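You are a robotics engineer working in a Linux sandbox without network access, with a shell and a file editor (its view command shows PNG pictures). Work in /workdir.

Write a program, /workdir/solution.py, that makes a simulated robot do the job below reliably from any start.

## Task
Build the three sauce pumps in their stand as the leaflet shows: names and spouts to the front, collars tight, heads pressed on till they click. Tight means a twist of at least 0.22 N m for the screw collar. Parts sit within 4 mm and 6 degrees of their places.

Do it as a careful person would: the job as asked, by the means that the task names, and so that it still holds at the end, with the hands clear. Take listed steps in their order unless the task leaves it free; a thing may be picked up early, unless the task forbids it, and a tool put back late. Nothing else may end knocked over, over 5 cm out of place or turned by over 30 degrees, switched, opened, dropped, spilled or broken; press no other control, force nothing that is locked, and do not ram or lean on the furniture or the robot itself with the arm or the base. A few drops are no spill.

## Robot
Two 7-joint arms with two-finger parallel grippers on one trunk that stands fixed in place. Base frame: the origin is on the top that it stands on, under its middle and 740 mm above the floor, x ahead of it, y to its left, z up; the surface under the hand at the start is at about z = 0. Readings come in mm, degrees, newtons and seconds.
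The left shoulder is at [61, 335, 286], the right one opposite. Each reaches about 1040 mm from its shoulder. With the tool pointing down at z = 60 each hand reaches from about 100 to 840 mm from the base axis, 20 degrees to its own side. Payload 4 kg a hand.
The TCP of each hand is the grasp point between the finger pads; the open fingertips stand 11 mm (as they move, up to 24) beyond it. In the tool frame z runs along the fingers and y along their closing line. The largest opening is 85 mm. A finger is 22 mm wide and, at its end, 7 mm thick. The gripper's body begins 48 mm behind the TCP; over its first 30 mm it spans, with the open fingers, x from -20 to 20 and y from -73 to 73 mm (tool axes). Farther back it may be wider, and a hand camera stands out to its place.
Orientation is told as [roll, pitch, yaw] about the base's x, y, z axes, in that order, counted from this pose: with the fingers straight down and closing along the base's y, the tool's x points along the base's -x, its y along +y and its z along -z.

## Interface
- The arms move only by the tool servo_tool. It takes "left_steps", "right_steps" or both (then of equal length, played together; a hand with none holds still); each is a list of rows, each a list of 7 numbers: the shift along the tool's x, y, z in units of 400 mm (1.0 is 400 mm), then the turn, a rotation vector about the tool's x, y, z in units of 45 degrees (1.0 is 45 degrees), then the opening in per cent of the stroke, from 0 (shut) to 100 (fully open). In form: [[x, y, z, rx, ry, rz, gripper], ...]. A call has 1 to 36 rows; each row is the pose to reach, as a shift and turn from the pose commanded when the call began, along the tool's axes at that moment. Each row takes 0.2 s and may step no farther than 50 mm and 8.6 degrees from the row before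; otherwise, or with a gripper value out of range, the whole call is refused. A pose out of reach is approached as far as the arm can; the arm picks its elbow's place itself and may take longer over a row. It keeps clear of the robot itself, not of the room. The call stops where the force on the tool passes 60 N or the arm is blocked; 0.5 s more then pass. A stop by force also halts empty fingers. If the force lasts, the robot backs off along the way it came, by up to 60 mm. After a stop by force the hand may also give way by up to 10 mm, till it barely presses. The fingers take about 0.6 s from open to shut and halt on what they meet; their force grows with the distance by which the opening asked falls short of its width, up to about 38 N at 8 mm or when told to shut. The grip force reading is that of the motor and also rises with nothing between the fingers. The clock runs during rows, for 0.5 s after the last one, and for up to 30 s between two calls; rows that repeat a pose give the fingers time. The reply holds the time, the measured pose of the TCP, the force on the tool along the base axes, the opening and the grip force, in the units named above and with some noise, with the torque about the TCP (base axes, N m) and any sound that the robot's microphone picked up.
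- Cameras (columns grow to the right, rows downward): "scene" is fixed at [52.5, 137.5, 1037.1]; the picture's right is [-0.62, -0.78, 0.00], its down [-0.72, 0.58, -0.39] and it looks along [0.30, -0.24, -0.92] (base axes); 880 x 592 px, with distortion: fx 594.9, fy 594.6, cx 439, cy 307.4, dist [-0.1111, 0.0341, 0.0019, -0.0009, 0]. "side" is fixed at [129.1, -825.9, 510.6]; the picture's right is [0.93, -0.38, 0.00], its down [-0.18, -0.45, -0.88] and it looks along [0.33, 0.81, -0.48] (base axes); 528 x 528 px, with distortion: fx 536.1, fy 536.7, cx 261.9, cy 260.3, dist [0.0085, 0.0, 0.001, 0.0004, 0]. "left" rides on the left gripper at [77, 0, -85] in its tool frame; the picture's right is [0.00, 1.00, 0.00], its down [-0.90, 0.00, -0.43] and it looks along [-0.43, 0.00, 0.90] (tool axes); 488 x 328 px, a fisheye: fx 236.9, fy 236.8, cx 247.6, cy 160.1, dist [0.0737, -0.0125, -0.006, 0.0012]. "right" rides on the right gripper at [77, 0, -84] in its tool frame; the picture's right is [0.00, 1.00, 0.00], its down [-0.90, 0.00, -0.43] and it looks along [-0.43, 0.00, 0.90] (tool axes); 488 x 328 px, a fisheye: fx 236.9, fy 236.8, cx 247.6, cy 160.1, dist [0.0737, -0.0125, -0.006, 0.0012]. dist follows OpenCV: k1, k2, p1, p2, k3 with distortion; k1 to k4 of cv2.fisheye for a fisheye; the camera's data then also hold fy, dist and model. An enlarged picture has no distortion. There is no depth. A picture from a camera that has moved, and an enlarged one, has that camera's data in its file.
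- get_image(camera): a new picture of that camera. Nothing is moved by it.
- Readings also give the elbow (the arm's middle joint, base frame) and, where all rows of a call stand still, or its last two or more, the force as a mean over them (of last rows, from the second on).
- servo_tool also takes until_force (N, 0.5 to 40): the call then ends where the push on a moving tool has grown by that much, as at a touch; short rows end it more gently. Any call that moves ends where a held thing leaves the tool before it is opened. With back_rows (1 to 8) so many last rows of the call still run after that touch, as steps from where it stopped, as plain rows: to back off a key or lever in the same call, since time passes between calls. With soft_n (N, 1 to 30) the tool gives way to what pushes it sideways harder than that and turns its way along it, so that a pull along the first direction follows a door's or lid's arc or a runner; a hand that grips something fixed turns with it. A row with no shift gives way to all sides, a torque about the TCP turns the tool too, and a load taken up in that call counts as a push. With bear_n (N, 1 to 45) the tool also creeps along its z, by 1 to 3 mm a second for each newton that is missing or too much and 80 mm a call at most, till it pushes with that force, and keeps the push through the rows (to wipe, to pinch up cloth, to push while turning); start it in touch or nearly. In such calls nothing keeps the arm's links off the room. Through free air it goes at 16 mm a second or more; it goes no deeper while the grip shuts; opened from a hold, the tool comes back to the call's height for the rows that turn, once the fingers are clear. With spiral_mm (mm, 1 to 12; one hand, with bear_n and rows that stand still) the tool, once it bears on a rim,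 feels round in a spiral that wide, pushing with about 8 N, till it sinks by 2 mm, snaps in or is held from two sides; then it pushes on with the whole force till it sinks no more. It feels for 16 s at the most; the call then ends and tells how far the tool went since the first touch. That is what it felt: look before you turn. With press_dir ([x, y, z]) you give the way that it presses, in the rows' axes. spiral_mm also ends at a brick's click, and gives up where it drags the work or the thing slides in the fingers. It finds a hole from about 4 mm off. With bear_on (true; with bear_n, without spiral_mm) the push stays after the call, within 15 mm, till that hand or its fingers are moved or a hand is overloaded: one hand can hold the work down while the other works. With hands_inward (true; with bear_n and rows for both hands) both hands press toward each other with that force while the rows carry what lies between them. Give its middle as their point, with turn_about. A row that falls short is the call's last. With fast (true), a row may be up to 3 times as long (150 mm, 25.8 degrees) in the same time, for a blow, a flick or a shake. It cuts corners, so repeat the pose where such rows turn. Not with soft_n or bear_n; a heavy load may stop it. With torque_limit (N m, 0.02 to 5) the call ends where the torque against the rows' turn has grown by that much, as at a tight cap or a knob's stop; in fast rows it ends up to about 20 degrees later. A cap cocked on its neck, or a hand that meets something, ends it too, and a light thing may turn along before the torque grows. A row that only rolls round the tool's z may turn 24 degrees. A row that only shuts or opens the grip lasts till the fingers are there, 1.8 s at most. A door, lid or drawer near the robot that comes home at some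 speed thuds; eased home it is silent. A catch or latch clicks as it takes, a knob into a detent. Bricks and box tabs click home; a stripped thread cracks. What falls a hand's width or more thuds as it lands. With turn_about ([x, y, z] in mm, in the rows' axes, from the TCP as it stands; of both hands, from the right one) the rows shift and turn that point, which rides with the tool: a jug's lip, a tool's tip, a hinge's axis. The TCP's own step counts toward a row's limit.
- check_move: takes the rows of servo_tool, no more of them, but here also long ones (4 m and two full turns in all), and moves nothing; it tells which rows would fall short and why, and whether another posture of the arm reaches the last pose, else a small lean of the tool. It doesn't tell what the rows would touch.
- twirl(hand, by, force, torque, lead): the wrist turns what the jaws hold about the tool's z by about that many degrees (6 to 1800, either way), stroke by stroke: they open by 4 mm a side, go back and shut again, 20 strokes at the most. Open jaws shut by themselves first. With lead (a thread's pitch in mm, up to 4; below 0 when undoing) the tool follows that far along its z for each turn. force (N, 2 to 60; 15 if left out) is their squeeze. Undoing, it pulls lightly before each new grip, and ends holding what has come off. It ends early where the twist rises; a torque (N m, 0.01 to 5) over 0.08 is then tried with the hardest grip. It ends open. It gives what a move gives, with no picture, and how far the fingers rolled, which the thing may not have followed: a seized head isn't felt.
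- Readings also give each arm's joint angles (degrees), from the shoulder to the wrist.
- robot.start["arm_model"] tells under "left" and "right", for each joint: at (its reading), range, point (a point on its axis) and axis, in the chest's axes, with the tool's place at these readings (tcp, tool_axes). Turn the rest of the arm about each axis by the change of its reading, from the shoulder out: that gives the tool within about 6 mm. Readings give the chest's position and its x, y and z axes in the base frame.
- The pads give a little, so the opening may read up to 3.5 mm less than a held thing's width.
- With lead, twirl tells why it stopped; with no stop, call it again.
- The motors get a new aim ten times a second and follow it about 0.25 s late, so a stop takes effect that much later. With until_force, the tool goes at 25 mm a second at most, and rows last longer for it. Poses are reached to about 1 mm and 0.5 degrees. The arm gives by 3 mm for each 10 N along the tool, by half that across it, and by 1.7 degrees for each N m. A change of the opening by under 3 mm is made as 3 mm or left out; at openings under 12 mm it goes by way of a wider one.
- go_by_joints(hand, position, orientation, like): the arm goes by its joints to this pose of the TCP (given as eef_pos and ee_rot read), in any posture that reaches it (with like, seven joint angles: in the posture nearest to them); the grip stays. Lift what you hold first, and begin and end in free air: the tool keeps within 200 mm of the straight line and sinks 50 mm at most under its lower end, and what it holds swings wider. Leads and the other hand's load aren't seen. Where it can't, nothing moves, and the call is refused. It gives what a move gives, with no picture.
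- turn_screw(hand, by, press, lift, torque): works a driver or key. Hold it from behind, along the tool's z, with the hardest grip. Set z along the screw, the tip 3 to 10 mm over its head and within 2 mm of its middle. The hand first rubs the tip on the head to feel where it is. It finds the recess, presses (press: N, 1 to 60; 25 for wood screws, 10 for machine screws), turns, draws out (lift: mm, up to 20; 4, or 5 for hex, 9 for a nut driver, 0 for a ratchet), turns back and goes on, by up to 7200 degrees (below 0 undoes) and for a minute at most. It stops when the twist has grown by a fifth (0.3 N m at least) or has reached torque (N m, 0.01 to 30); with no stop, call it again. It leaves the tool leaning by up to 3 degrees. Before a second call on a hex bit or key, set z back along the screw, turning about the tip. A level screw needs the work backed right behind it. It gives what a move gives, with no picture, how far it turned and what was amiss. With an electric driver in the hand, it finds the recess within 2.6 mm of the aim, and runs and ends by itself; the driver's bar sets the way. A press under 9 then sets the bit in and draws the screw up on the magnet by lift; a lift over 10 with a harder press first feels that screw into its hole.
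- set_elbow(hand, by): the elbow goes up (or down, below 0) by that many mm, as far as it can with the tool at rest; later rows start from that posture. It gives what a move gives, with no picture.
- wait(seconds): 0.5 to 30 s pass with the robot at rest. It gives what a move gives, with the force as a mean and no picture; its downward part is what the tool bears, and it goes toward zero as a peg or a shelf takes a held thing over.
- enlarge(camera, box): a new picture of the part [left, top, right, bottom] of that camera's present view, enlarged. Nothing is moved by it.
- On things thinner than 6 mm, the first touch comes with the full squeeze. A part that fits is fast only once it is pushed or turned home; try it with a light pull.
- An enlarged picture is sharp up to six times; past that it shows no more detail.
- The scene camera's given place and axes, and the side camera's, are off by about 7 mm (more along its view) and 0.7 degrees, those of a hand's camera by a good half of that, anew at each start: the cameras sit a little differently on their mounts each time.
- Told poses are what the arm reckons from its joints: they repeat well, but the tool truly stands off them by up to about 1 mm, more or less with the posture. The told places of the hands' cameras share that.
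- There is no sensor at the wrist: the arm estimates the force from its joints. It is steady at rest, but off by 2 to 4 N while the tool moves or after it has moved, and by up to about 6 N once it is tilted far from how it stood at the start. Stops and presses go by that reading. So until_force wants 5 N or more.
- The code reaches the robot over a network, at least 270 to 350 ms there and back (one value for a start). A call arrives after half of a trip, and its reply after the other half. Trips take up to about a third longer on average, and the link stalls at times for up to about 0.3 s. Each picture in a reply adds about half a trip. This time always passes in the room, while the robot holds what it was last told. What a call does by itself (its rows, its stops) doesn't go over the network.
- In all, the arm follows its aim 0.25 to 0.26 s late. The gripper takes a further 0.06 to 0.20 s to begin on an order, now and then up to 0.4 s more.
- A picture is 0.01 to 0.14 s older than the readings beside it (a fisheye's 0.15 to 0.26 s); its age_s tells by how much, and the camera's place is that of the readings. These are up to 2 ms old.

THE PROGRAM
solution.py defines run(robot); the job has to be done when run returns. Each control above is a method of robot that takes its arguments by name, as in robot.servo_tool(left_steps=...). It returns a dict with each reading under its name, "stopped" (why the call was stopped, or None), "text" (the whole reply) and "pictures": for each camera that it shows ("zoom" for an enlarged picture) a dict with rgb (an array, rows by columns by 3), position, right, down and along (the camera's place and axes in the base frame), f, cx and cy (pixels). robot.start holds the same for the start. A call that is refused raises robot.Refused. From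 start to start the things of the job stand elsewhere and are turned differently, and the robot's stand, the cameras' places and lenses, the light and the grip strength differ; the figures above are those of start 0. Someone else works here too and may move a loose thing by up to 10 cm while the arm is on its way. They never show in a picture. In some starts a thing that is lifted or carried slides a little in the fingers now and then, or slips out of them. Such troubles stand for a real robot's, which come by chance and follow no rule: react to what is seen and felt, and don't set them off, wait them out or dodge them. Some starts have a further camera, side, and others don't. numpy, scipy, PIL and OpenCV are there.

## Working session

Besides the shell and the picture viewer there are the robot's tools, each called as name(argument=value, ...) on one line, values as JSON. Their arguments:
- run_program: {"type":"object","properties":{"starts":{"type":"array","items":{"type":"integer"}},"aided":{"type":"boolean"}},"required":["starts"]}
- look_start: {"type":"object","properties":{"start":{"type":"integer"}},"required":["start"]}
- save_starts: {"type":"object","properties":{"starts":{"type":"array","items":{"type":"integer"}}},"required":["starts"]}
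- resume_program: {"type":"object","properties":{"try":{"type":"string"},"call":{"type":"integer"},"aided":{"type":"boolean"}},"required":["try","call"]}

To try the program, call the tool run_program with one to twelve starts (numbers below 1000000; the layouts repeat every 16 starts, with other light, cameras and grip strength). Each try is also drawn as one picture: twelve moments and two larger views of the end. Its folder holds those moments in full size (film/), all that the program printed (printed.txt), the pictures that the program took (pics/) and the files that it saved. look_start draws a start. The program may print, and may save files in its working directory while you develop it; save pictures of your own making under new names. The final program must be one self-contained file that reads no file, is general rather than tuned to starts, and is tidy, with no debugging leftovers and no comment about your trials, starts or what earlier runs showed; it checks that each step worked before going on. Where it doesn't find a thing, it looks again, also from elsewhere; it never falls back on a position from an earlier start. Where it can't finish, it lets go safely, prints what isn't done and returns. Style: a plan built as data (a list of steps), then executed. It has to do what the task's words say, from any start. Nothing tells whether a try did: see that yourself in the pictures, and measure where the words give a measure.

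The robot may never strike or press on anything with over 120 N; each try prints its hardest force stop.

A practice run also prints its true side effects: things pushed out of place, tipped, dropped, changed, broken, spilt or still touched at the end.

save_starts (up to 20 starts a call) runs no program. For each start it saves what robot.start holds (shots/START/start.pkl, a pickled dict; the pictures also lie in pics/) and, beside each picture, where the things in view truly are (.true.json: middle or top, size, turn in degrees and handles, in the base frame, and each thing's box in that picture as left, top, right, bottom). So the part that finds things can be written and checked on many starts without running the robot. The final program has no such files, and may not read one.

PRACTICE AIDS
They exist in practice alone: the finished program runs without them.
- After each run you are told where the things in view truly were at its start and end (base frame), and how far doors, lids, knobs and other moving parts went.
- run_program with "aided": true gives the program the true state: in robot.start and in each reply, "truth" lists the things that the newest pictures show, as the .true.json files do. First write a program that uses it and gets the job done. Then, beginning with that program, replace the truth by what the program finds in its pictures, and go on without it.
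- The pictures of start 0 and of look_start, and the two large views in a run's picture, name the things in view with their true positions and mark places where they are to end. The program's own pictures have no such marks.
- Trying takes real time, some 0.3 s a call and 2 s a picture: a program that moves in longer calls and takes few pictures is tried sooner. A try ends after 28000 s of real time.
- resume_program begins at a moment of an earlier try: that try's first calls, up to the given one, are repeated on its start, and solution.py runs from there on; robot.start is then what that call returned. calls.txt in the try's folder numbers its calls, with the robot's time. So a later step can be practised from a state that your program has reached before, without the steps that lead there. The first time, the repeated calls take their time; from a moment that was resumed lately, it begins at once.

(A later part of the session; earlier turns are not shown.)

```bash
cd /workdir && cat dev/src/h_job.py
```

```text
# ------------------------------------------------------------------------------- the plan

@dataclass(frozen=True)
class Step:
    """One part of the leaflet: what it is, where it goes in the stand, and how it's made fast."""
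    kind: str
    name: str
    pump: str
    place: tuple
    fastening: str = ""

    def __str__(self):
        return f"{self.pump} {self.kind}"


PUMPS = (("steak", -PITCH), ("chili", 0.0), ("mustard", PITCH))
LAYERS = (("crock", ""), ("barrel", ""), ("collar", "screw"), ("plunger", "push"), ("head", "push"))
PLAN = [*(Step(kind, sauce if kind == "crock" else kind, sauce, (POCKET_X, y, HOLDS[kind].seat), fastening)
          for kind, fastening in LAYERS for sauce, y in PUMPS),
        Step("pan", "pan", "drip", (RECESS_X, 0.0, RECESS_FLOOR))]

GUIDES = {"barrel": "crock", "collar": "barrel", "plunger": "barrel", "head": "plunger"}
TIGHT_TORQUE, THREAD_PITCH = 0.3, 3.0
ATTEMPTS, SEEN = 7, 0.3
PARKING = {"left": 65, "right": -70}
SURVEY = {"left": (-50, -20, 10), "right": (-75, -45, -15, 15, 45, 75)}
ORBIT = ((55, 150, 100), (100, 200, 130), (150, 150, -10), (-150, 220, 30), (-100, 150, 110), (-55, 220, 40))


# ------------------------------------------------------------------------------ the bench

class Bench:
    """The arms and what is known of the table: finding things and getting about."""

    def __init__(self, robot):
        self.arms = [Arm(robot, side) for side in ("left", "right")]
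        self.kit, self.worktop = [], np.empty((0, 3))

    @property
    def stand(self):
        return self.kit[0]

    def room(self, *without):
        away = [*without, *(arm.load for arm in self.arms)]
        return Room([part for part in self.kit if part not in away], self.worktop)

    def park(self, arm):
        goal = around(arm.side, PARKING[arm.side], 340, 320)
        if norm((arm.pose - goal)[:3, 3]) > 20:
            arm.travel(goal, self.room())

    def go(self, arm, goal):
        for other in self.arms:
            if other is not arm:
                self.park(other)
        arm.travel(goal, self.room())

    def vantages(self, arm, poses):
        """Those of some tool poses that are clear and easy to take, with their costs; earlier ones cost less."""
        room, body = self.room(), arm.body
        costs = [strain(arm.side, pose, body, room) + 4 * rank if room.gap(moved(pose, body)) >= 8 else np.inf
                 for rank, pose in enumerate(poses)]
        return [(cost, arm, pose) for cost, pose in zip(costs, poses) if cost < 65]

    def take(self, vantages):
        """Goes to the best of some vantages that can be reached; returns the arm that did, if any."""
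        for _, arm, pose in sorted(vantages, key=lambda vantage: vantage[0])[:3]:
            with suppress(Setback):
                self.go(arm, pose)
                return arm
        return None

    def peek(self, arm, tool, height):
        """Goes over a tool pose, set back so that the camera looks straight at what lies under it."""
        room = self.room()
        poses = [raised(tool, height) @ frame(-back) for back in (60, 45, 25, 0)]
        poses = [raised(pose, max(room.lift(moved(pose, arm.body)), 0)) for pose in poses]
        if not self.take(self.vantages(arm, poses)):
            self.go(arm, poses[-1])

    def scan(self, radius=420):
        """Views of the whole table from high above."""
        views = []
        for arm in self.arms:
            for bearing in SURVEY[arm.side]:
                with suppress(Setback):
                    self.go(arm, around(arm.side, bearing, radius, 320))
                    views += [arm.picture([30, 0, 260, 230]), arm.picture([228, 0, 458, 230])]
        return views

    def orbit(self, arm, centre):
        """Views of one spot from all round it."""
        bearing, views = polar(arm.side, frame(*centre) @ DOWN)[0], []
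        for turn, height, back in ORBIT:
            poses = [frame(*centre, height + extra, bearing + turn) @ frame(-back) @ DOWN for extra in (0, 40, 80)]
            if self.take(self.vantages(arm, poses)):
                views += [arm.look(moved(frame(*centre), rod(radius, 0, 20).cloud(30))) for radius in (150, 55)]
        return views

    def survey(self):
        """Finds the kit, and on the way how each camera sits on its hand."""
        for arm in self.arms:
            arm.straighten()
        for radius in (420, 340, 500):
            scanned = self.scan(radius)
            stand = find_stand(scanned)
            if stand.score > 0.22:
                break
        else:
            raise Setback("the stand is nowhere to be seen")
        self.kit, views = [stand, find_leaflet(stand, scanned)], []
        for arm in sorted(self.arms, key=lambda arm: norm(SHOULDER[arm.side] - stand.pose[:3, 3])):
            spoke = stand.pose[:2, 3] - [20, 0] - SHOULDER[arm.side][:2]
            centre = SHOULDER[arm.side][:2] + spoke * min(1, 540 / norm(spoke))
            close = self.orbit(arm, centre)
            marks = sorted((part for part in self.kit if part.kind not in ("leaflet", "plunger")),
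                           key=lambda part: norm(part.pose[:2, 3] - centre))
            calibrate(arm.mount, marks[:3], close)
            views += close + [view for view in scanned if view.mount is arm.mount]
            self.kit = find_kit(stand, views)
            fit([part for part in self.kit if part.kind not in ("leaflet", "plunger")],
                [view for view in views if view.mount is arm.mount], self.kit[1:2], (2, 1.5, 1), mount=arm.mount)
            fit(self.kit[:1] + self.kit[2:], views, self.kit[1:2], (2, 1.5, 1))
        self.worktop = np.vstack([part.cloud(100) for part in self.kit])

    def refit(self, part, views, spread=3.0):
        """Corrects a part's pose from close views; tells whether they show it."""
        found = best_fit(part, views, self.kit, near(part.pose, spread))
        if len(views) > 1:
            tipped = [found.pose @ frame(z=40) @ twist([0, 0, 0, *turn[:2, 3], 0]) @ frame(z=-40)
                      for turn in near(frame(), 7)]
            loose = best_fit(part, views, self.kit, tipped, freedom=FREE, reaches=(6, 4, 2.5, 1.5, 1, 1))
            found = loose if loose.score > found.score + 0.06 else found
        if found.score > SEEN:
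            part.pose, part.score = found.pose, found.score
        return found.score > SEEN

    def seek(self, part):
        """Looks for a part round the spot where it was last, and then all over the table."""
        known = [other for other in self.kit if other is not part]
        last, views = part.pose[:2, 3], []
        for half in (170, 540):
            views += self.overview(last) if half < 200 else self.scan(460)
            sweep = Sweep(views, last if half < 200 else self.stand.pose[:2, 3], half, STOCK[part.kind].cell)
            for found in find(part.kind, sweep, known, RESTS[part.kind] + (frame(z=RACKED),) * (part.kind == "plunger")):
                if found.name == part.name:
                    part.pose, part.score = found.pose, found.score
                    return
        raise Setback("it is nowhere to be seen")

    def seek_stand(self):
        """Finds the stand anew, and with it what has been built in it."""
        views = self.overview(self.stand.pose[:2, 3])
        built = [part for part in self.kit[1:] if part.kind in HOLDS and part.pose[2, 3] > 6
                 and norm((part.pose - self.stand.pose)[:2, 3]) < 110]
        starts = [self.stand, *Sweep(views, self.stand.pose[:2, 3], 280, 3).search("stand", frame(), 6)]
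        found = best_fit(self.stand, views, [], [start.pose for start in starts], reaches=(6, 4, 2, 1.5, 1))
        for part in [*built, self.stand]:
            part.pose = found.pose @ inv(self.stand.pose) @ part.pose
        self.stand.score = found.score

    def overview(self, spot):
        """Views of a spot and its surroundings from three sides."""
        arm = min(self.arms, key=lambda arm: abs(norm(spot - SHOULDER[arm.side][:2]) - 420))
        bearing, radius = polar(arm.side, frame(*spot) @ DOWN)[:2]
        views = []
        for turn in (50, 130, -90):
            poses = [around(arm.side, bearing, reach, height, turn) for height in (230, 320)
                     for reach in (np.clip(radius, 300, 620), np.clip(radius, 350, 500))]
            if self.take(self.vantages(arm, poses)):
                views += [arm.picture([40, 0, 280, 240]), arm.picture([208, 0, 448, 240])]
        return views

    def find_name(self, crock):
        """Looks at a crock's faces and turns its frame so that x points out of the one with the name."""
        arms = sorted(self.arms, key=lambda arm: abs(norm(crock.pose[:2, 3] - SHOULDER[arm.side][:2]) - 430))
        strokes = np.full(4, np.nan)
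        for arm in arms:
            arm.opening = STROKE
            faces = {quarter: crock.pose @ frame(yaw=90 * quarter) for quarter in np.flatnonzero(np.isnan(strokes))}
            for quarter in sorted(faces, key=lambda q: polar(arm.side, faces[q] @ frame(70, 0, 100, 180) @ DOWN)[5]):
                poses = [faces[quarter] @ frame(yaw=skew) @ frame(out, 0, height, 180) @ DOWN
                         for out, height in ((70, 110), (30, 120), (60, 180), (-5, 140)) for skew in (0, 30, -30)]
                if self.take(self.vantages(arm, poses)):
                    view = arm.look(crock.cloud(100))
                    if not self.refit(crock, [view]):
                        crock.score = 0
                        raise Setback("it is not where it was")
                    strokes[quarter] = lettering(crock.pose @ frame(yaw=90 * quarter), view, self.kit)
            seen = np.sort(strokes[~np.isnan(strokes)])
            if len(seen) > 1 and seen[-1] > max(2 * seen[-2], 0.13):
                crock.pose = crock.pose @ frame(yaw=90 * np.nanargmax(strokes))
                return True
        return False


RESTS = {"crock": (frame(), frame(z=28, pitch=90)),
         "barrel": (frame(), frame(z=3.9, pitch=78.2)),
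         "collar": (frame(), frame(z=17, pitch=180), frame(z=23.6, pitch=90)),
         "plunger": (frame(), frame(z=6, pitch=90)),
         "head": (frame(), frame(z=13, roll=90) @ frame(yaw=-9), frame(z=13, roll=-90) @ frame(yaw=9)),
         "pan": (frame(),)}


# -------------------------------------------------------------------------------- the job

@dataclass(frozen=True, eq=False)
class Way:
    """A way to carry a part: with which arm, gripped how, and to which pose."""
    cost: float
    arm: Arm
    opening: float
    grasp: np.ndarray
    goal: np.ndarray


class Job(Bench):
    """Carries out the plan."""

    def __init__(self, robot):
        super().__init__(robot)
        self.parts, self.named, self.clicked, self.tried = {}, set(), set(), []

    def persist(self, title, action, *arguments):
        """Does something, with fresh attempts after setbacks; tells whether it is done."""
        self.tried = []
        for _ in range(ATTEMPTS):
            try:
                action(*arguments)
                return True
            except Setback as setback:
                print(f"{title}: {setback}")
        return False

    def attempt(self, step):
        part = self.part_for(step)
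        self.let_go()
        if self.stand.score == 0:
            self.seek_stand()
        if part.score == 0:
            self.seek(part)
            self.named.discard(part)
        if part.kind == "crock" and part not in self.named:
            self.stand_up(part)
            if not self.find_name(part):
                self.move_aside(part)
                raise Setback("its name can't be made out where it stood")
            self.named.add(part)
        if not self.is_in(step):
            way = self.handy_way(part, lambda part: alike(part.kind, self.seat(step)))
            self.pick(part, way)
            self.set_in(step, way.arm, inv(self.seat(step)) @ way.goal)
        if step.fastening:
            getattr(self, step.fastening)(step)
        self.check(step)

    def part_for(self, step):
        if step not in self.parts:
            spare = [part for part in self.kit if part.name == step.name and part not in self.parts.values()]
            if not spare:
                spare = [Part(step.kind, self.stand.pose.copy(), name=step.name)]
                self.kit += spare
            self.parts[step] = min(spare, key=lambda part: norm((part.pose - self.stand.pose)[:2, 3]))
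        return self.parts[step]

    def guide(self, step):
        """The part that takes this step's part."""
        return next((part for other, part in self.parts.items()
                     if (other.pump, other.kind) == (step.pump, GUIDES.get(step.kind))), self.stand)

    def seat(self, step):
        """Where a step's part belongs: in the stand, on the axis of the part that takes it."""
        pose, guide = self.stand.pose @ frame(*step.place), self.guide(step)
        if guide is not self.stand:
            pose[:2, 3] = moved(guide.pose, np.array([0, 0, max(solid.z1 for solid in guide.solids)]))[:2]
        return pose

    def misfit(self, step):
        """How far a step's part is from its seat: sideways, in height, and by angle."""
        part = self.parts[step]
        error = min((motion_of(inv(seat) @ part.pose) for seat in alike(step.kind, self.seat(step))),
                    key=lambda motion: abs(motion[5]))
        return norm(error[:2]), error[2], norm(error[3:6 if SYMMETRY[step.kind] else 5])

    def is_in(self, step):
        aside, height, angle = self.misfit(step)
        return aside < 3.8 and height < HOLDS[step.kind].perch + 2.8 and angle < 5.5

    # Picking up

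    def ways(self, part, goals):
        """The ways to carry a part to one of some goals, the best first."""
        room, ways = self.room(part), []
        for arm in self.arms:
            idle = norm((arm.pose - self.stand.pose)[:2, 3]) / 100
            for cost, opening, grasp, goal in transfers(arm.side, part, goals, room):
                again = sum(other is arm and np.trace((part.pose @ grasp)[:3, :3].T @ tool[:3, :3]) > 2.6
                            for other, tool in self.tried)
                ways.append(Way(cost + idle + 25 * again, arm, opening, grasp, goal))
        return sorted(ways, key=lambda way: way.cost)

    def free_places(self, part, rests):
        """Poses for a part on open table, within easy reach of an arm."""
        room, places = self.room(part), []
        spots = np.array(list(itertools.product(range(180, 520, 20), range(-760, 400, 20))), float)
        reach = np.array([np.abs(norm(spots - SHOULDER[arm.side][:2], axis=1) - 420) for arm in self.arms])
        merit = (np.minimum(room.space(spots), 130) - 0.25 * reach.min(0)
                 - 0.05 * norm(spots - part.pose[:2, 3], axis=1))
        for _ in range(3):
            spot = spots[np.argmax(merit)]
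            merit[norm(spots - spot, axis=1) < 80] = -np.inf
            for rest, yaw in itertools.product(rests, range(0, 360, 30)):
                middle = replace(part, pose=rest).cloud(100).mean(0)
                place = frame(*spot, yaw=yaw) @ frame(*-middle[:2]) @ rest
                if room.gap(replace(part, pose=place).cloud(8) * [1, 1, 0] + [0, 0, 2]) >= 8:
                    places.append(place)
        return places

    def carry(self, part, way):
        self.pick(part, way)
        self.put_down(way.arm, way.goal)

    def make_room(self):
        """Moves the heads that the growing pumps would hem in to open table, while that is easy."""
        poses, later = {part: part.pose for part in self.kit}, {}
        for step in PLAN:
            part = self.part_for(step)
            if step.kind == "head" and part.score:
                later[part] = self.outlook(part, part.pose, lambda part: alike("head", self.seat(step)))
            part.pose = self.seat(step)
        for part in self.kit:
            part.pose = poses.get(part, self.stand.pose)
        for part in later:
            if later[part] > 15 + self.outlook(part, part.pose, self.upright_places):
                self.persist("moving a head aside", self.move_aside, part)

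    def upright_places(self, part):
        return self.free_places(part, [frame()])

    def move_aside(self, part):
        self.let_go()
        if part.score == 0:
            self.seek(part)
        for way in self.ways(part, self.upright_places(part))[:1]:
            self.carry(part, way)

    def stand_up(self, part):
        """Sets a part that has fallen over on its foot again."""
        if lean_of(part.pose) > 15:
            self.carry(part, self.handy_way(part, self.upright_places))

    def handy_way(self, part, goals_of):
        """The best way to one of a part's goals; if there is none, it is laid down anew so that there is."""
        for _ in range(3):
            for way in self.ways(part, goals_of(part)):
                return way
            ways = self.ways(part, self.free_places(part, RESTS[part.kind]))
            if not ways:
                break
            distinct = {id(way.goal): way for way in reversed(ways)}.values()
            self.carry(part, min(distinct, key=lambda way: way.cost + self.outlook(part, way.goal, goals_of)))
        raise Setback("no hand can take it as it lies")

    def outlook(self, part, pose, goals_of):
        """The cost of carrying a part to one of its goals from another pose."""
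        here, part.pose = part.pose, pose
        ways = self.ways(part, goals_of(part))
        part.pose = here
        return ways[0].cost if ways else 1000 + 5 * lean_of(pose)

    def pick(self, part, way):
        arm, grasp, hold, before = way.arm, way.grasp, HOLDS[part.kind], part.pose
        self.tried.append((arm, part.pose @ grasp))
        arm.opening = way.opening
        self.peek(arm, part.pose @ grasp, 60)
        views = [arm.look(part.cloud(100))]
        if self.refit(part, views, 5):
            arm.travel(raised(part.pose @ grasp, 45), self.room(part))
            views.append(arm.look(part.cloud(100)))
        if not self.refit(part, views):
            part.score = 0
            self.tried.pop()
            raise Setback("it is not where it was")
        if norm(motion_of(inv(before) @ part.pose)) > 9:
            self.tried.pop()
            raise Setback("it lies otherwise than it seemed")
        tool = part.pose @ grasp
        arm.align(tool, 16)
        if arm.lower(tool) < 2.5:
            arm.open(0)
            if abs(arm.width - hold.width) < 3.5:
                error = (inv(tool) @ arm.pose)[:3, 3]
                arm.load, arm.grasp = part, grasp @ frame(error[0], 0, error[2])
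                part.pose = arm.pose @ inv(arm.grasp)
                return
            arm.open(way.opening)
        arm.shift([0, 0, 50])
        raise Setback("the fingers did not close on it")

    def holds(self, arm):
        """Whether a hand still has its load; if not, the part counts as lost where it fell."""
        if arm.load is not None and abs(arm.width - HOLDS[arm.load.kind].width) > 3.5:
            arm.load.score, arm.load = 0, None
        return arm.load is not None

    # Setting down

    def set_in(self, step, arm, turn):
        hold, guide = HOLDS[step.kind], self.guide(step)
        tool = lambda back=0.0: self.seat(step) @ frame(back) @ turn @ arm.grasp
        left = lambda: (arm.pose - tool())[2, 3]
        for trial in range(3):
            self.peek(arm, tool(hold.run_up), hold.entry + 20)
            if not self.refit(guide, [arm.look(guide.cloud(100))], 2):
                self.stand.score = 0
                raise Setback(f"the {guide.kind} is not where it was")
            arm.travel(raised(tool(hold.run_up), hold.entry + 24), self.room())
            self.mend_grasp(arm, 1 if trial else 3.5)
            arm.align(tool(), hold.entry + 2)
            arm.lower(tool(), 3)
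            if left() > hold.perch + 2 and not self.mend_grasp(arm):
                arm.follow([arm.pose] * 2, bear_n=10, spiral_mm=4, press_dir=(-tool()[2, :3]).tolist())
            if not self.holds(arm):
                raise Setback("it slipped from the fingers")
            if left() < hold.perch + 2 and norm((arm.pose - tool())[:2, 3]) < 5:
                if step.fastening == "push" and arm.press(tool(), 24)[1]:
                    self.clicked.add(step)
                return self.release(arm)
            print(f"{step}: it stops {left():.0f} mm over its seat")
            arm.shift([0, 0, hold.entry + 20 - left()])
        raise Setback("it does not go in")

    def mend_grasp(self, arm, least=3.5):
        """Looks whether the load has slid or swung between the pads, and allows for that."""
        if not self.holds(arm):
            raise Setback("it slipped from the fingers")
        part, pads = arm.load, arm.pose @ frame(z=fingertip(arm.width) - 8)
        corners = part.cloud(100)
        view = arm.look(np.vstack([corners, corners - [0, 0, SLIDE]]))
        best = best_fit(part, [view], [], [part.pose], freedom=(0, 1), axes=pads, reaches=(1, 1))
        for freedom, swings, bonus in (((0, 1, 2), (0,), 0.04), ((0, 1, 2, 4), (0, -13, 13), 0.08)):
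            starts = [frame(z=-sink) @ pads @ frame(x, pitch=swing) @ inv(pads) @ part.pose
                      for sink, x, swing in itertools.product(range(0, 22, 3), (0, -4, 4, -8, 8), swings)]
            found = best_fit(part, [view], [], starts, freedom=freedom, axes=pads, reaches=(3, 2, 1.5, 1, 1),
                             allowed=lambda copy: (copy.cloud(100) - corners).mean(0)[2] < 6)
            best = found if found.score > best.score + bonus else best
        slid = norm(best.cloud(100) - corners, axis=1).max() > least
        if slid:
            part.pose, arm.grasp = best.pose, inv(best.pose) @ arm.pose
        return slid

    def put_down(self, arm, goal):
        self.go(arm, raised(goal @ arm.grasp, SLIDE + 14))
        self.mend_grasp(arm)
        arm.align(goal @ arm.grasp, 6)
        arm.lower(goal @ arm.grasp, 8)
        self.release(arm)
        arm.shift([0, 0, 45])

    def release(self, arm):
        arm.load = None
        arm.open(arm.width + 9)

    def let_go(self):
        """Sets what a hand still holds down on the table."""
        for arm in self.arms:
            if self.holds(arm):
                room, hand = self.room(), cloud_of(gripper(round(arm.width + 8)), 10)
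                self.put_down(arm, min(self.free_places(arm.load, RESTS[arm.load.kind]), key=lambda goal: (
                    strain(arm.side, goal @ arm.grasp, hand, room) + lean_of(goal)
                    + norm(motion_of(inv(arm.pose) @ goal @ arm.grasp)) / 20)))

    # Making fast

    def upright_tool(self, step, height, opening):
        """An arm and its tool pose straight over a step's seat, as near as may be to how it stands."""
        room, hand, ways = self.room(self.parts[step]), cloud_of(gripper(round(opening)), 10), []
        for arm, turn in itertools.product(self.arms, ALL_ROUND):
            tool = self.seat(step) @ frame(z=height, yaw=turn) @ DOWN
            change = motion_of(inv(arm.pose) @ tool)
            ways.append((strain(arm.side, tool, hand, room, 30) + norm(change[:3]) / 20 + norm(change[3:]) / 10,
                         arm, tool))
        cost, arm, tool = min(ways, key=lambda way: way[0])
        if cost == np.inf:
            raise Setback("no hand can get at it")
        return arm, tool

    def screw(self, step):
        hold, collar = HOLDS["collar"], self.parts[step]
        arm, tool = self.upright_tool(step, hold.lowest + fingertip(hold.width), hold.width + 12)
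        tool = raised(tool, np.clip(self.misfit(step)[1], 0, hold.perch))
        arm.opening = hold.width + 12
        if norm(motion_of(inv(tool) @ arm.pose)) > 12:
            self.go(arm, raised(tool, 40))
        arm.line(tool, 5, until_force=8)
        arm.line(tool)
        for _ in range(3):
            stopped = arm.call("twirl", hand=arm.side, by=900, force=20, torque=TIGHT_TORQUE, lead=THREAD_PITCH)
            arm.opening = arm.width
            if stopped:
                break
        collar.pose = self.seat(step)
        if "torque" not in (stopped or ""):
            raise Setback(f"it does not come tight: {stopped}")

    def push(self, step):
        """Presses a part home with the shut fingertips, unless it has clicked already."""
        part = self.parts[step]
        if step not in self.clicked:
            arm, tool = self.upright_tool(step, HOLDS[step.kind].height + fingertip(0), 0)
            self.go(arm, raised(tool, HOLDS[step.kind].perch + 18))
            arm.open(0)
            arm.align(tool, HOLDS[step.kind].perch + 4)
            arm.lower(tool, 3)
            left = arm.press(tool, 50)[0]
            arm.shift([0, 0, 25])
            arm.opening = STROKE / 2
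            if abs(left) > 2:
                raise Setback(f"it stays {left:.0f} mm from home")
        part.pose[2, 3] = step.place[2]

    def check(self, step):
        """Looks at a part from two places and measures how it sits."""
        part = self.parts[step]
        arm, tool = self.upright_tool(step, max(HOLDS[step.kind].height, 150 * (step.kind == "pan")) + 40, 60)
        self.go(arm, tool)
        views = [arm.look(part.cloud(100))]
        self.peek(arm, tool, 20)
        views.append(arm.look(part.cloud(100)))
        if not self.refit(part, views):
            part.score = 0
            raise Setback("it is not seen in its place")
        aside, height, angle = self.misfit(step)
        if aside > 3.8 or abs(height) > 2.8 or angle > 5.5:
            raise Setback(f"it sits {aside:.0f} mm aside, {height:.0f} mm high and {angle:.0f} degrees off")


def run(robot):
    job, todo = Job(robot), list(PLAN)
    try:
        job.survey()
        job.make_room()
        while todo and job.persist(todo[0], job.attempt, todo[0]):
            todo.pop(0)
        job.let_go()
        for arm in job.arms:
            job.park(arm)
    except Setback as setback:
        print(setback)
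    print("Not done: " + ", ".join(map(str, todo)) if todo else "All three pumps are built.")
```

```bash
cd /workdir && cat dev/src/f_arm.py dev/src/g_hold.py dev/src/e_room.py dev/log.py
```

```text
# ---------------------------------------------------------------------------------- arms

STROKE, SLIDE, CRUISE = 85.0, 16.0, 130.0


class Setback(Exception):
    """An attempt has failed; the step may be tried again."""


class Arm:
    """One arm with its gripper and its camera. grasp is the tool's pose in its load's frame."""

    def __init__(self, robot, side):
        self.robot, self.side, self.readings = robot, side, robot.start
        self.opening = STROKE
        self.lens = robot.start["pictures"][side]
        camera = np.eye(4)
        camera[:3] = np.array([self.lens[key] for key in ("right", "down", "along", "position")]).T
        self.camera, self.mount = inv(self.pose) @ camera, np.eye(4)
        self.load, self.grasp = None, None

    def reading(self, name):
        return np.array(self.readings[f"{self.side}_{name}"], float)

    @property
    def pose(self):
        return frame(*self.reading("eef_pos"), *self.reading("ee_rot")[::-1]) @ DOWN

    @property
    def width(self):
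        return float(self.reading("width"))

    @property
    def body(self):
        """Points on the hand and on what it holds, in the tool frame."""
        points = [cloud_of(gripper(round(self.width)), 12)]
        if self.load is None:
            return np.vstack([*points, cloud_of(gripper(round(self.opening)), 12)])
        return np.vstack([*points, moved(inv(self.grasp), cloud_of(self.load.solids, 12))])

    def call(self, control, **arguments):
        """Uses a control of the robot; returns why it stopped early, if it did."""
        try:
            self.readings = getattr(self.robot, control)(**arguments)
        except self.robot.Refused as refusal:
            raise Setback(f"{control} was refused: {refusal}") from None
        if self.load is not None:
            self.load.pose = self.pose @ inv(self.grasp)
        return self.readings["stopped"]

    def follow(self, poses, **options):
        base, stopped = self.pose, None
        while poses and not stopped:
            motions = list(itertools.takewhile(lambda motion: norm(motion[3:]) < 160,
                                               (motion_of(inv(base) @ pose) for pose in poses[:36])))
            rows = [[*(motion[:3] / 400).tolist(), *(motion[3:] / 45).tolist(),
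                     float(100 * self.opening / STROKE)] for motion in motions]
            stopped = self.call("servo_tool", **{f"{self.side}_steps": rows}, **options)
            base, poses = poses[len(rows) - 1], poses[len(rows):]
        return stopped

    def line(self, goal, step=30.0, **options):
        return self.follow(between(self.pose, goal, step), **options)

    def shift(self, offset):
        return self.line(frame(*offset) @ self.pose)

    def open(self, opening):
        self.opening = float(np.clip(opening, 0, STROKE))
        return self.follow([self.pose])

    def travel(self, goal, room):
        far, laden = norm((goal - self.pose)[:2, 3]) > 100, self.load is not None
        poses = route(self.side, self.pose, goal, room, self.body, SLIDE * (far and laden), CRUISE * (far and not laden))
        if poses is None:
            raise Setback(f"the {self.side} arm finds no clear way")
        stopped = self.follow(poses)
        if stopped or norm(motion_of(inv(goal) @ self.pose)) > 8:
            raise Setback(f"the {self.side} arm stopped on its way: {stopped or 'out of reach'}")
        if abs(self.reading("joint angles")[2]) > 35 and abs(posture(self.side, goal)[0, 6]) < 140:
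            self.call("set_elbow", hand=self.side, by=300)

    def straighten(self):
        """Rises clear of the table and, if the arm is twisted, takes its usual posture."""
        self.shift([0, 0, max(340 - self.pose[2, 3], 0)])
        usual = JOINT_SIGNS[self.side] * posture(self.side, self.pose)[0]
        if np.abs(self.reading("joint angles") - usual)[:4].max() > 55:
            bearing, radius = polar(self.side, self.pose)[:2]
            self.shift(frame(yaw=bearing)[:3, 0] * (370 - radius))
            goal = around(self.side, bearing, 370, 340)
            self.call("go_by_joints", hand=self.side, position=goal[:3, 3].tolist(),
                      orientation=[0.0, 0.0, float(yaw_of(goal @ DOWN))],
                      like=(JOINT_SIGNS[self.side] * posture(self.side, goal)[0]).tolist())

    def align(self, goal, height):
        """Comes down toward this height over a goal in short moves, each mending the last one's error."""
        for extra in (9, 6, 4, 2, 0):
            if self.line(raised(goal, height + extra), 5, until_force=8):
                return
            if extra < 9 and norm((self.pose - goal)[:2, 3]) < 0.45:
                return

    def lower(self, goal, beyond=0.0):
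        """Comes down on a goal till it touches something; returns the height that is left."""
        self.line(raised(goal, -beyond), 3, until_force=7)
        return (self.pose - goal)[2, 3]

    def press(self, goal, force):
        """Pushes straight down to a goal and a little more, with at most this force, then eases off.

        Returns the height that is left, and whether a click was heard.
        """
        start, rest = self.pose, self.reading("contact_force")
        ordered, clicked, firm = np.zeros(3), False, 0
        while firm < 3 and -ordered[2] < 60:
            push, error = self.reading("contact_force") - rest, (goal - self.pose)[:3, 3]
            if push[2] > force or error[2] > 3:
                break
            offset = np.r_[np.clip(0.6 * error[:2] + 0.25 * push[:2], -2, 2), -2.5]
            ordered += offset
            stopped = self.shift(offset)
            clicked |= any(sound in self.readings["text"] for sound in ("snap", "click"))
            firm += (self.pose - goal)[2, 3] < 1.5
            if stopped:
                return (self.pose - goal)[2, 3], clicked
        left = (self.pose - goal)[2, 3]
        self.line(frame(*((self.pose - start)[:3, 3] - ordered)) @ self.pose, 8)
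        return left, clicked

    def picture(self, box):
        picture = self.robot.enlarge(camera=self.side, box=[int(v) for v in box])["pictures"]["zoom"]
        return View(picture, self.mount, self.pose, self.width)

    def look(self, points, margin=12):
        """An enlarged picture round some points of the room."""
        local = moved(inv(self.pose @ self.camera @ self.mount), points)
        angle = np.arctan2(norm(local[:, :2], axis=1), local[:, 2])[:, None]
        bent = angle * np.polyval([*self.lens["dist"][::-1], 1], np.minimum(angle, 1.3) ** 2)
        size = np.array(self.lens["rgb"].shape[1::-1])
        pixels = np.clip(unit(local[:, :2]) * bent * self.lens["f"] + [self.lens["cx"], self.lens["cy"]], 0, size)
        side = np.clip(np.ptp(pixels, axis=0).max() + 2 * margin, 80, size.min())
        corner = np.clip((pixels.min(0) + pixels.max(0) - side) / 2, 0, size - side)
        return self.picture([*corner, *(corner + side)])


# -------------------------------------------------------------------------------- grasps

@dataclass(frozen=True)
class Hold:
    """How a kind of part is gripped and set in. Heights count from the part's foot."""
    height: float
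    width: float
    points: tuple
    lowest: float
    turns: tuple
    seat: float
    entry: float
    perch: float = 0.0
    run_up: float = 0.0


ALL_ROUND = tuple(range(0, 360, 15))
HOLDS = {
    "crock": Hold(78, 56, ((0, 0, 50),), 34, (0, 90, 180, 270), seat=POCKET_FLOOR, entry=18),
    "barrel": Hold(90, 19.4, ((0, 0, 84),), 72.5, ALL_ROUND, seat=18, entry=68),
    "collar": Hold(17, 47, ((0, 0, 9),), 2.5, ALL_ROUND, seat=75.5, entry=19, perch=4.4),
    "plunger": Hold(50, 12, ((0, 0, 36),), 24.5, ALL_ROUND, seat=88, entry=20, perch=13),
    "head": Hold(21, 26, ((0, 0, 10), (5, 0, 10), (-5, 0, 10)), 3, (0, 180, -15, 15, 165, 195, -30, 30, 150, 210),
                 seat=130, entry=8, perch=5),
    "pan": Hold(18, 1.5, tuple(itertools.product((18.4, -18.4), (44, -44), (13,))), 8, (90, 270),
                seat=RECESS_FLOOR, entry=10, run_up=25),
}
LEANS = (0, *(sign * lean for lean in (12, 24, 36, 45, 57, 78, 90, 123, 135) for sign in (1, -1)))


def grasps_of(part):
    """Tool poses in the part's frame, each as deep as the part and the table allow, with a cost."""
    hold = HOLDS[part.kind]
    for point, turn, lean in itertools.product(hold.points, hold.turns, LEANS):
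        centred = frame(*point, yaw=turn, pitch=lean) @ DOWN
        tool = part.pose @ centred
        floors = [(tool, 2.2), (centred, hold.lowest)][:1 + (abs(lean) <= 90)]
        depth = min((pose[2, 3] - floor - 11 * abs(pose[2, 0])) / max(-pose[2, 2], 0.1) for pose, floor in floors)
        if depth > -6 and tool[2, 2] < -0.5 and abs(tool[2, 1]) < 0.25:
            yield (centred @ frame(z=min(depth, 16) - fingertip(hold.width)),
                   (180 - lean_of(tool)) / 2 + 60 * abs(tool[2, 1]) + 2 * min(norm(point[:2]), 5))


def strain(side, tool, body, room, rise=0.0):
    """How awkward a tool pose is, for the arm and among the things; infinite if it can't be taken."""
    spare = ease(side, [tool, raised(tool, rise)]).min()
    if spare < 2:
        return np.inf
    points = moved(tool, body)
    gap, roll = room.gap(points), abs(posture(side, tool)[0, 6])
    return 60 / spare + 40 / gap + room.risk(points) / 4 + max(roll - 125, 0) / 3 if gap else np.inf


def transfers(side, part, goals, room):
    """The ways to carry a part to one of some goals, as (cost, opening, grasp, goal)."""
    hold, known = HOLDS[part.kind], {}
    wide, narrow = ((hold.width + extra, np.vstack([cloud_of(gripper(round(hold.width + e)), 10) for e in (0, extra)]))
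                    for extra in (18, 9))
    for grasp, cost in grasps_of(part):
        taking, opening = min((strain(side, part.pose @ grasp, hand, room, 70) + 3 * rank, opening)
                              for rank, (opening, hand) in enumerate((wide, narrow)))
        for goal in goals if taking < np.inf else ():
            tool = goal @ grasp
            key = (np.round(tool, 1) + 0).tobytes()
            if key not in known and tool[2, 2] < -0.5:
                known[key] = (strain(side, tool, narrow[1], room, hold.entry + 40)
                              + abs(posture(side, tool)[0, 6]) / 60)
            if known.get(key, np.inf) < np.inf:
                yield cost + taking + known[key], opening, grasp, goal


def alike(kind, pose):
    """The poses in which a part looks the same as in this one."""
    period = 360 if kind == "crock" else SYMMETRY[kind] or 15
    return [pose @ frame(yaw=yaw) for yaw in range(0, 360, period)]


# --------------------------------------------------------------------------- free space

class Room:
    """A map of how high things stand. Ground beyond the kit may hold things of unknown shape."""

    CELL, CORNER, SIZE = 2.0, np.array([-300.0, -1200.0]), (700, 1150)
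    MARGINS = (1, 2, 4, 8, 14)
    STRANGE_HEIGHT, LEAFLET_HEIGHT, LEAFLET_DEPTH, WALL_DEPTH = 180.0, 275.0, 140.0, 188.0
    ROBOT = (rod(72, 0, 400, place=(60, 330)), rod(72, 0, 400, place=(60, -330)), Solid(90, 75, 0, 400, 45))

    def __init__(self, parts, worktop):
        ground = np.stack(np.indices(self.SIZE), -1) * self.CELL + self.CORNER
        height, robot = np.zeros((2, *self.SIZE), np.float32)
        for part in parts:
            points = part.cloud(1.4)
            np.maximum.at(height, self.cells(points), points[:, 2])
        robot[self.cells(cloud_of(self.ROBOT, 5))] = self.ROBOT[0].z1
        robot = cv2.morphologyEx(robot, cv2.MORPH_CLOSE, np.ones((5, 5)))
        self.from_robot = cv2.distanceTransform(np.uint8(robot == 0), cv2.DIST_L2, 3) * self.CELL
        leaflet = next((part.pose for part in parts if part.kind == "leaflet"), None)
        if leaflet is None:
            height = np.maximum(height, self.LEAFLET_HEIGHT)
            self.depth = self.beyond = np.zeros(self.SIZE, np.float32)
        else:
            self.depth = (leaflet[:2, 3] - ground) @ leaflet[:2, 0]
            height[self.depth > self.WALL_DEPTH] = 2000
            outside = np.ones(self.SIZE, np.uint8)
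            kit = np.vstack([worktop, *(part.cloud(100) for part in parts)])
            cv2.fillConvexPoly(outside, cv2.convexHull(np.int32(np.c_[self.cells(kit)][:, ::-1])), 0)
            self.beyond = cv2.distanceTransform(outside, cv2.DIST_L2, 3) * self.CELL
        self.strange = np.where(self.depth > 0, self.LEAFLET_HEIGHT, self.STRANGE_HEIGHT)
        discs = (cv2.getStructuringElement(cv2.MORPH_ELLIPSE, (m | 1, m | 1)) for m in self.MARGINS)
        self.heights = [np.maximum(cv2.dilate(height, disc), robot) for disc in discs]

    def space(self, spots):
        """How far spots on the table are from the nearest thing, and from unknown ground."""
        bare = np.uint8((self.heights[0] == 0) & (self.beyond < 40))
        return cv2.distanceTransform(bare, cv2.DIST_L2, 3)[self.cells(spots)] * self.CELL

    def cells(self, points):
        index = np.clip(np.rint((points[..., :2] - self.CORNER) / self.CELL), 0, np.subtract(self.SIZE, 1))
        return index[..., 0].astype(int), index[..., 1].astype(int)

    def gap(self, points):
        """The widest of the margins that all points keep from known things; 0 if they touch."""
        cells = self.cells(points)
        return max([m for m, height in zip(self.MARGINS, self.heights)
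                    if (points[..., 2] > height[cells] + 1.5).all()], default=0)

    def risk(self, points):
        """How far the points reach out over unknown ground, toward the wall or toward the robot."""
        cells = self.cells(points)
        return max((self.beyond[cells] * (points[..., 2] < self.strange[cells])).max(),
                   2 * (self.depth[cells].max() - self.LEAFLET_DEPTH), 2 * (35 - self.from_robot[cells].min()))

    def lift(self, points):
        """How far the points have to be raised to pass well over everything."""
        cells = self.cells(points)
        floor = np.maximum(self.heights[-1][cells], (self.beyond[cells] > 60) * self.strange[cells])
        return (floor + 14 - points[..., 2]).max(axis=-1)


def paths(side, start, goal):
    """Some ways over the table from one tool pose to another, the plainest first."""
    ends = polar(side, start), polar(side, goal)
    span = np.abs(ends[1] - ends[0])
    count = 2 * int(max(np.hypot(span[1], np.radians(span[0]) * max(ends[0][1], ends[1][1])) / 42,
                        np.hypot(abs((ends[1] - ends[0])[[0, 5]] @ [1, -1]), norm(span[3:5])) / 8) + 1)
    share = np.linspace(0, 1, count + 1)
    midway = np.minimum(1, 4 * np.minimum(share, 1 - share))
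    arc = ends[0] + np.outer(share, ends[1] - ends[0])
    chord, tucked, bowed = arc.copy(), arc.copy(), arc.copy()
    x, y = (start[:2, 3] + np.outer(share, (goal - start)[:2, 3]) - SHOULDER[side][:2]).T
    for values, ahead in ((chord, x), (bowed, x + midway * (290 - x))):
        values[:, 0], values[:, 1] = np.degrees(np.arctan2(y, ahead)), np.hypot(ahead, y)
    tucked[:, 1] += midway * (360 - arc[:, 1])
    for turning in (share, np.clip(2 * share - 0.5, 0, 1), np.minimum(2 * share, 1), np.maximum(2 * share - 1, 0)):
        for values in (chord, arc, tucked, bowed):
            values[:, 3:] = ends[0][3:] + np.outer(turning, (ends[1] - ends[0])[3:])
            yield np.array([from_polar(side, row) for row in values])


def route(side, start, goal, room, body, extra, lowest):
    """Tool poses from start to goal: up, over as low as is clear, and down. None if there is no way."""
    options = []
    for detour, poses in enumerate(paths(side, start, goal)):
        points = np.array([moved(pose, body) for pose in poses])
        need = np.maximum(poses[:, 2, 3] + room.lift(points) + extra, lowest)
        apart = np.abs(np.subtract.outer(*[np.arange(len(poses))] * 2))
        need = np.r_[start[2, 3], (need - 30 * np.maximum(apart - 1, 0)).max(1), goal[2, 3]]
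        poses[:, 2, 3] = np.minimum(np.maximum.accumulate(need), np.maximum.accumulate(need[::-1])[::-1])[1:-1]
        spare, squeeze = ease(side, poses).min(), max(35 - room.from_robot[room.cells(points)].min(), 0)
        if spare > min(0, ease(side, [start, goal]).min()) - 3:
            options.append((poses[:, 2, 3].max() + 12 * detour + 3 * squeeze - 3 * min(spare, 10), detour, poses))
    if not options:
        return None
    corners = [start, *min(options)[2][::2], goal]
    return [pose for a, b in zip(corners, corners[1:]) if norm(motion_of(inv(a) @ b)) > 0.5
            for pose in between(a, b, 48, 8.4)]


# ---- DEV LOGGING
import pickle, time, builtins, traceback
LOG=open('log.txt','w'); T0=time.time()
def log(*a): builtins.print(*a,file=LOG,flush=True)
def print(*a): builtins.print(*a); log('!!',*a)
np.set_printoptions(precision=1,suppress=True,linewidth=200)
TRUTH=[[]]; OUT=[]; STACK=[]; NC=[0]
KN={'pump stand':'stand','pump barrel':'barrel','pump plunger':'plunger','screw collar':'collar','pump head':'head','drip pan':'pan'}
def tr(part):
    c=[t for t in TRUTH[0] or [] if KN.get(t['name'],'crock')==part.kind]
    if not c: return ''
    mid=moved(part.pose,np.array({'head':[24,0,10.5]}.get(part.kind,[0,0,part.cloud(100)[:,2].max()*0+max(s.z1 for s in part.solids)/2])))
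    t=min(c,key=lambda t:norm(np.array(t['centre'])-mid))
    return ' | true-est %s dyaw %.0f tilt %s z %s'%(np.array(t['centre'])-mid,wrap(t['yaw']-90-yaw_of(part.pose)),t['tilt'],t['foot_top_z'])
def pp(p): return '%s %s yaw %.1f lean %.1f sc %.2f'%(p.name,p.pose[:3,3],yaw_of(p.pose),lean_of(p.pose),p.score)+tr(p)
_call=Arm.call
def call(s,control,**k):
    NC[0]+=1
    r=_call(s,control,**k); rows=k.get(s.side+'_steps')
    log('   #%d'%NC[0],s.side[0],'/'.join(STACK[-2:]),control[:5],len(rows) if rows else '',{a:b for a,b in k.items() if 'steps' not in a and a!='hand'} or '','t %.0f'%s.readings['t'],s.reading('eef_pos'),s.reading('ee_rot'),'F',s.reading('contact_force'),'w',s.width,'q',s.reading('joint angles').round().astype(int),(r or '')[:150])
    ex=[l for l in s.readings['text'].split('\n') if not l.startswith(('left_','right_','t:','chest','truth','stopped in')) and 'joints allow' not in l and not l.endswith('as the arm can: row 1')]
    if ex: log('        ',str(ex)[:400])
    return r
Arm.call=call
def picture(s,box):
    NC[0]+=1
    r=s.robot.enlarge(camera=s.side,box=[int(v) for v in box]); p=r['pictures']['zoom']; TRUTH[0]=r.get('truth')
    q=dict(p); q['rgb']=cv2.imencode('.jpg',p['rgb'],[1,97,cv2.IMWRITE_JPEG_SAMPLING_FACTOR,cv2.IMWRITE_JPEG_SAMPLING_FACTOR_444])[1]
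    OUT.append(dict(n=NC[0],tag='/'.join(STACK),side=s.side,pic=q,tool=s.pose,width=s.width,truth=r.get('truth'),mount=s.mount.copy(),kit=[(p.kind,p.name,p.pose.copy()) for p in JOB[0].kit]))
    log('   #%d'%NC[0],'picture',len(OUT)-1,'f %.0f'%p['f'])
    return View(p,s.mount,s.pose,s.width)
Arm.picture=picture
JOB=[None]
_si=Setback.__init__
def si(s,*a): _si(s,*a); log('  setback',*a)
Setback.__init__=si
def wrapm(cls,name,after=None):
    f=getattr(cls,name)
    def g(s,*a,**k):
        STACK.append(name)
        if cls is not Arm: JOB[0]=s
        try: r=f(s,*a,**k)
        finally: STACK.pop()
        if after: after(s,r,*a)
        return r
    setattr(cls,name,g)
def a_survey(s,r):
    TRUTH[0]=s.arms[0].robot.start.get('truth')
    for a in s.arms: log('mount',a.side,motion_of(a.mount).round(2).tolist())
    for p in s.kit: log('kit',pp(p))
wrapm(Bench,'survey',a_survey)
wrapm(Bench,'refit',lambda s,r,p,v,*a:log('  refit',STACK[-1],len(v),r,pp(p)))
wrapm(Bench,'seek',lambda s,r,p:log('  seek',pp(p)))
wrapm(Bench,'find_name',lambda s,r,p:log('  named',r,pp(p)))
_let=lettering
def lettering(*a):
    r=_let(*a); log('  strokes %.3f'%r); return r
wrapm(Job,'handy_way',lambda s,r,p,g:log('  way',r.arm.side,'cost %.0f lean %.0f turn %.0f'%(r.cost,180-lean_of(r.grasp),yaw_of(r.grasp@DOWN))))
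wrapm(Job,'check',lambda s,r,st:log('  misfit',np.array(s.misfit(st))))
for n in ('orbit','scan','peek','overview','park'): wrapm(Bench,n)
for n in ('pick','set_in','put_down','screw','push'): wrapm(Job,n)
wrapm(Job,'mend_grasp',lambda s,r,a,*k:log('  inhand',r,pp(a.load)))
for n in ('align','straighten'): wrapm(Arm,n)
for n in ('lower','press'): wrapm(Arm,n,lambda s,r,*a:log('  ->',r))
_perf=Job.persist
def perf(s,title,*a):
    log('==== STEP',title,'real %.0f'%(time.time()-T0)); return _perf(s,title,*a)
Job.persist=perf
_run=run
def run(robot):
    try: _run(robot)
    except Exception: print(traceback.format_exc())
    import resource; log('end real %.0f cpu %.0f mem %d'%(time.time()-T0,time.process_time(),resource.getrusage(0).ru_maxrss//1024))
    pickle.dump(dict(views=OUT,truth=robot.start.get('truth')),open('data.pkl','wb'))
```

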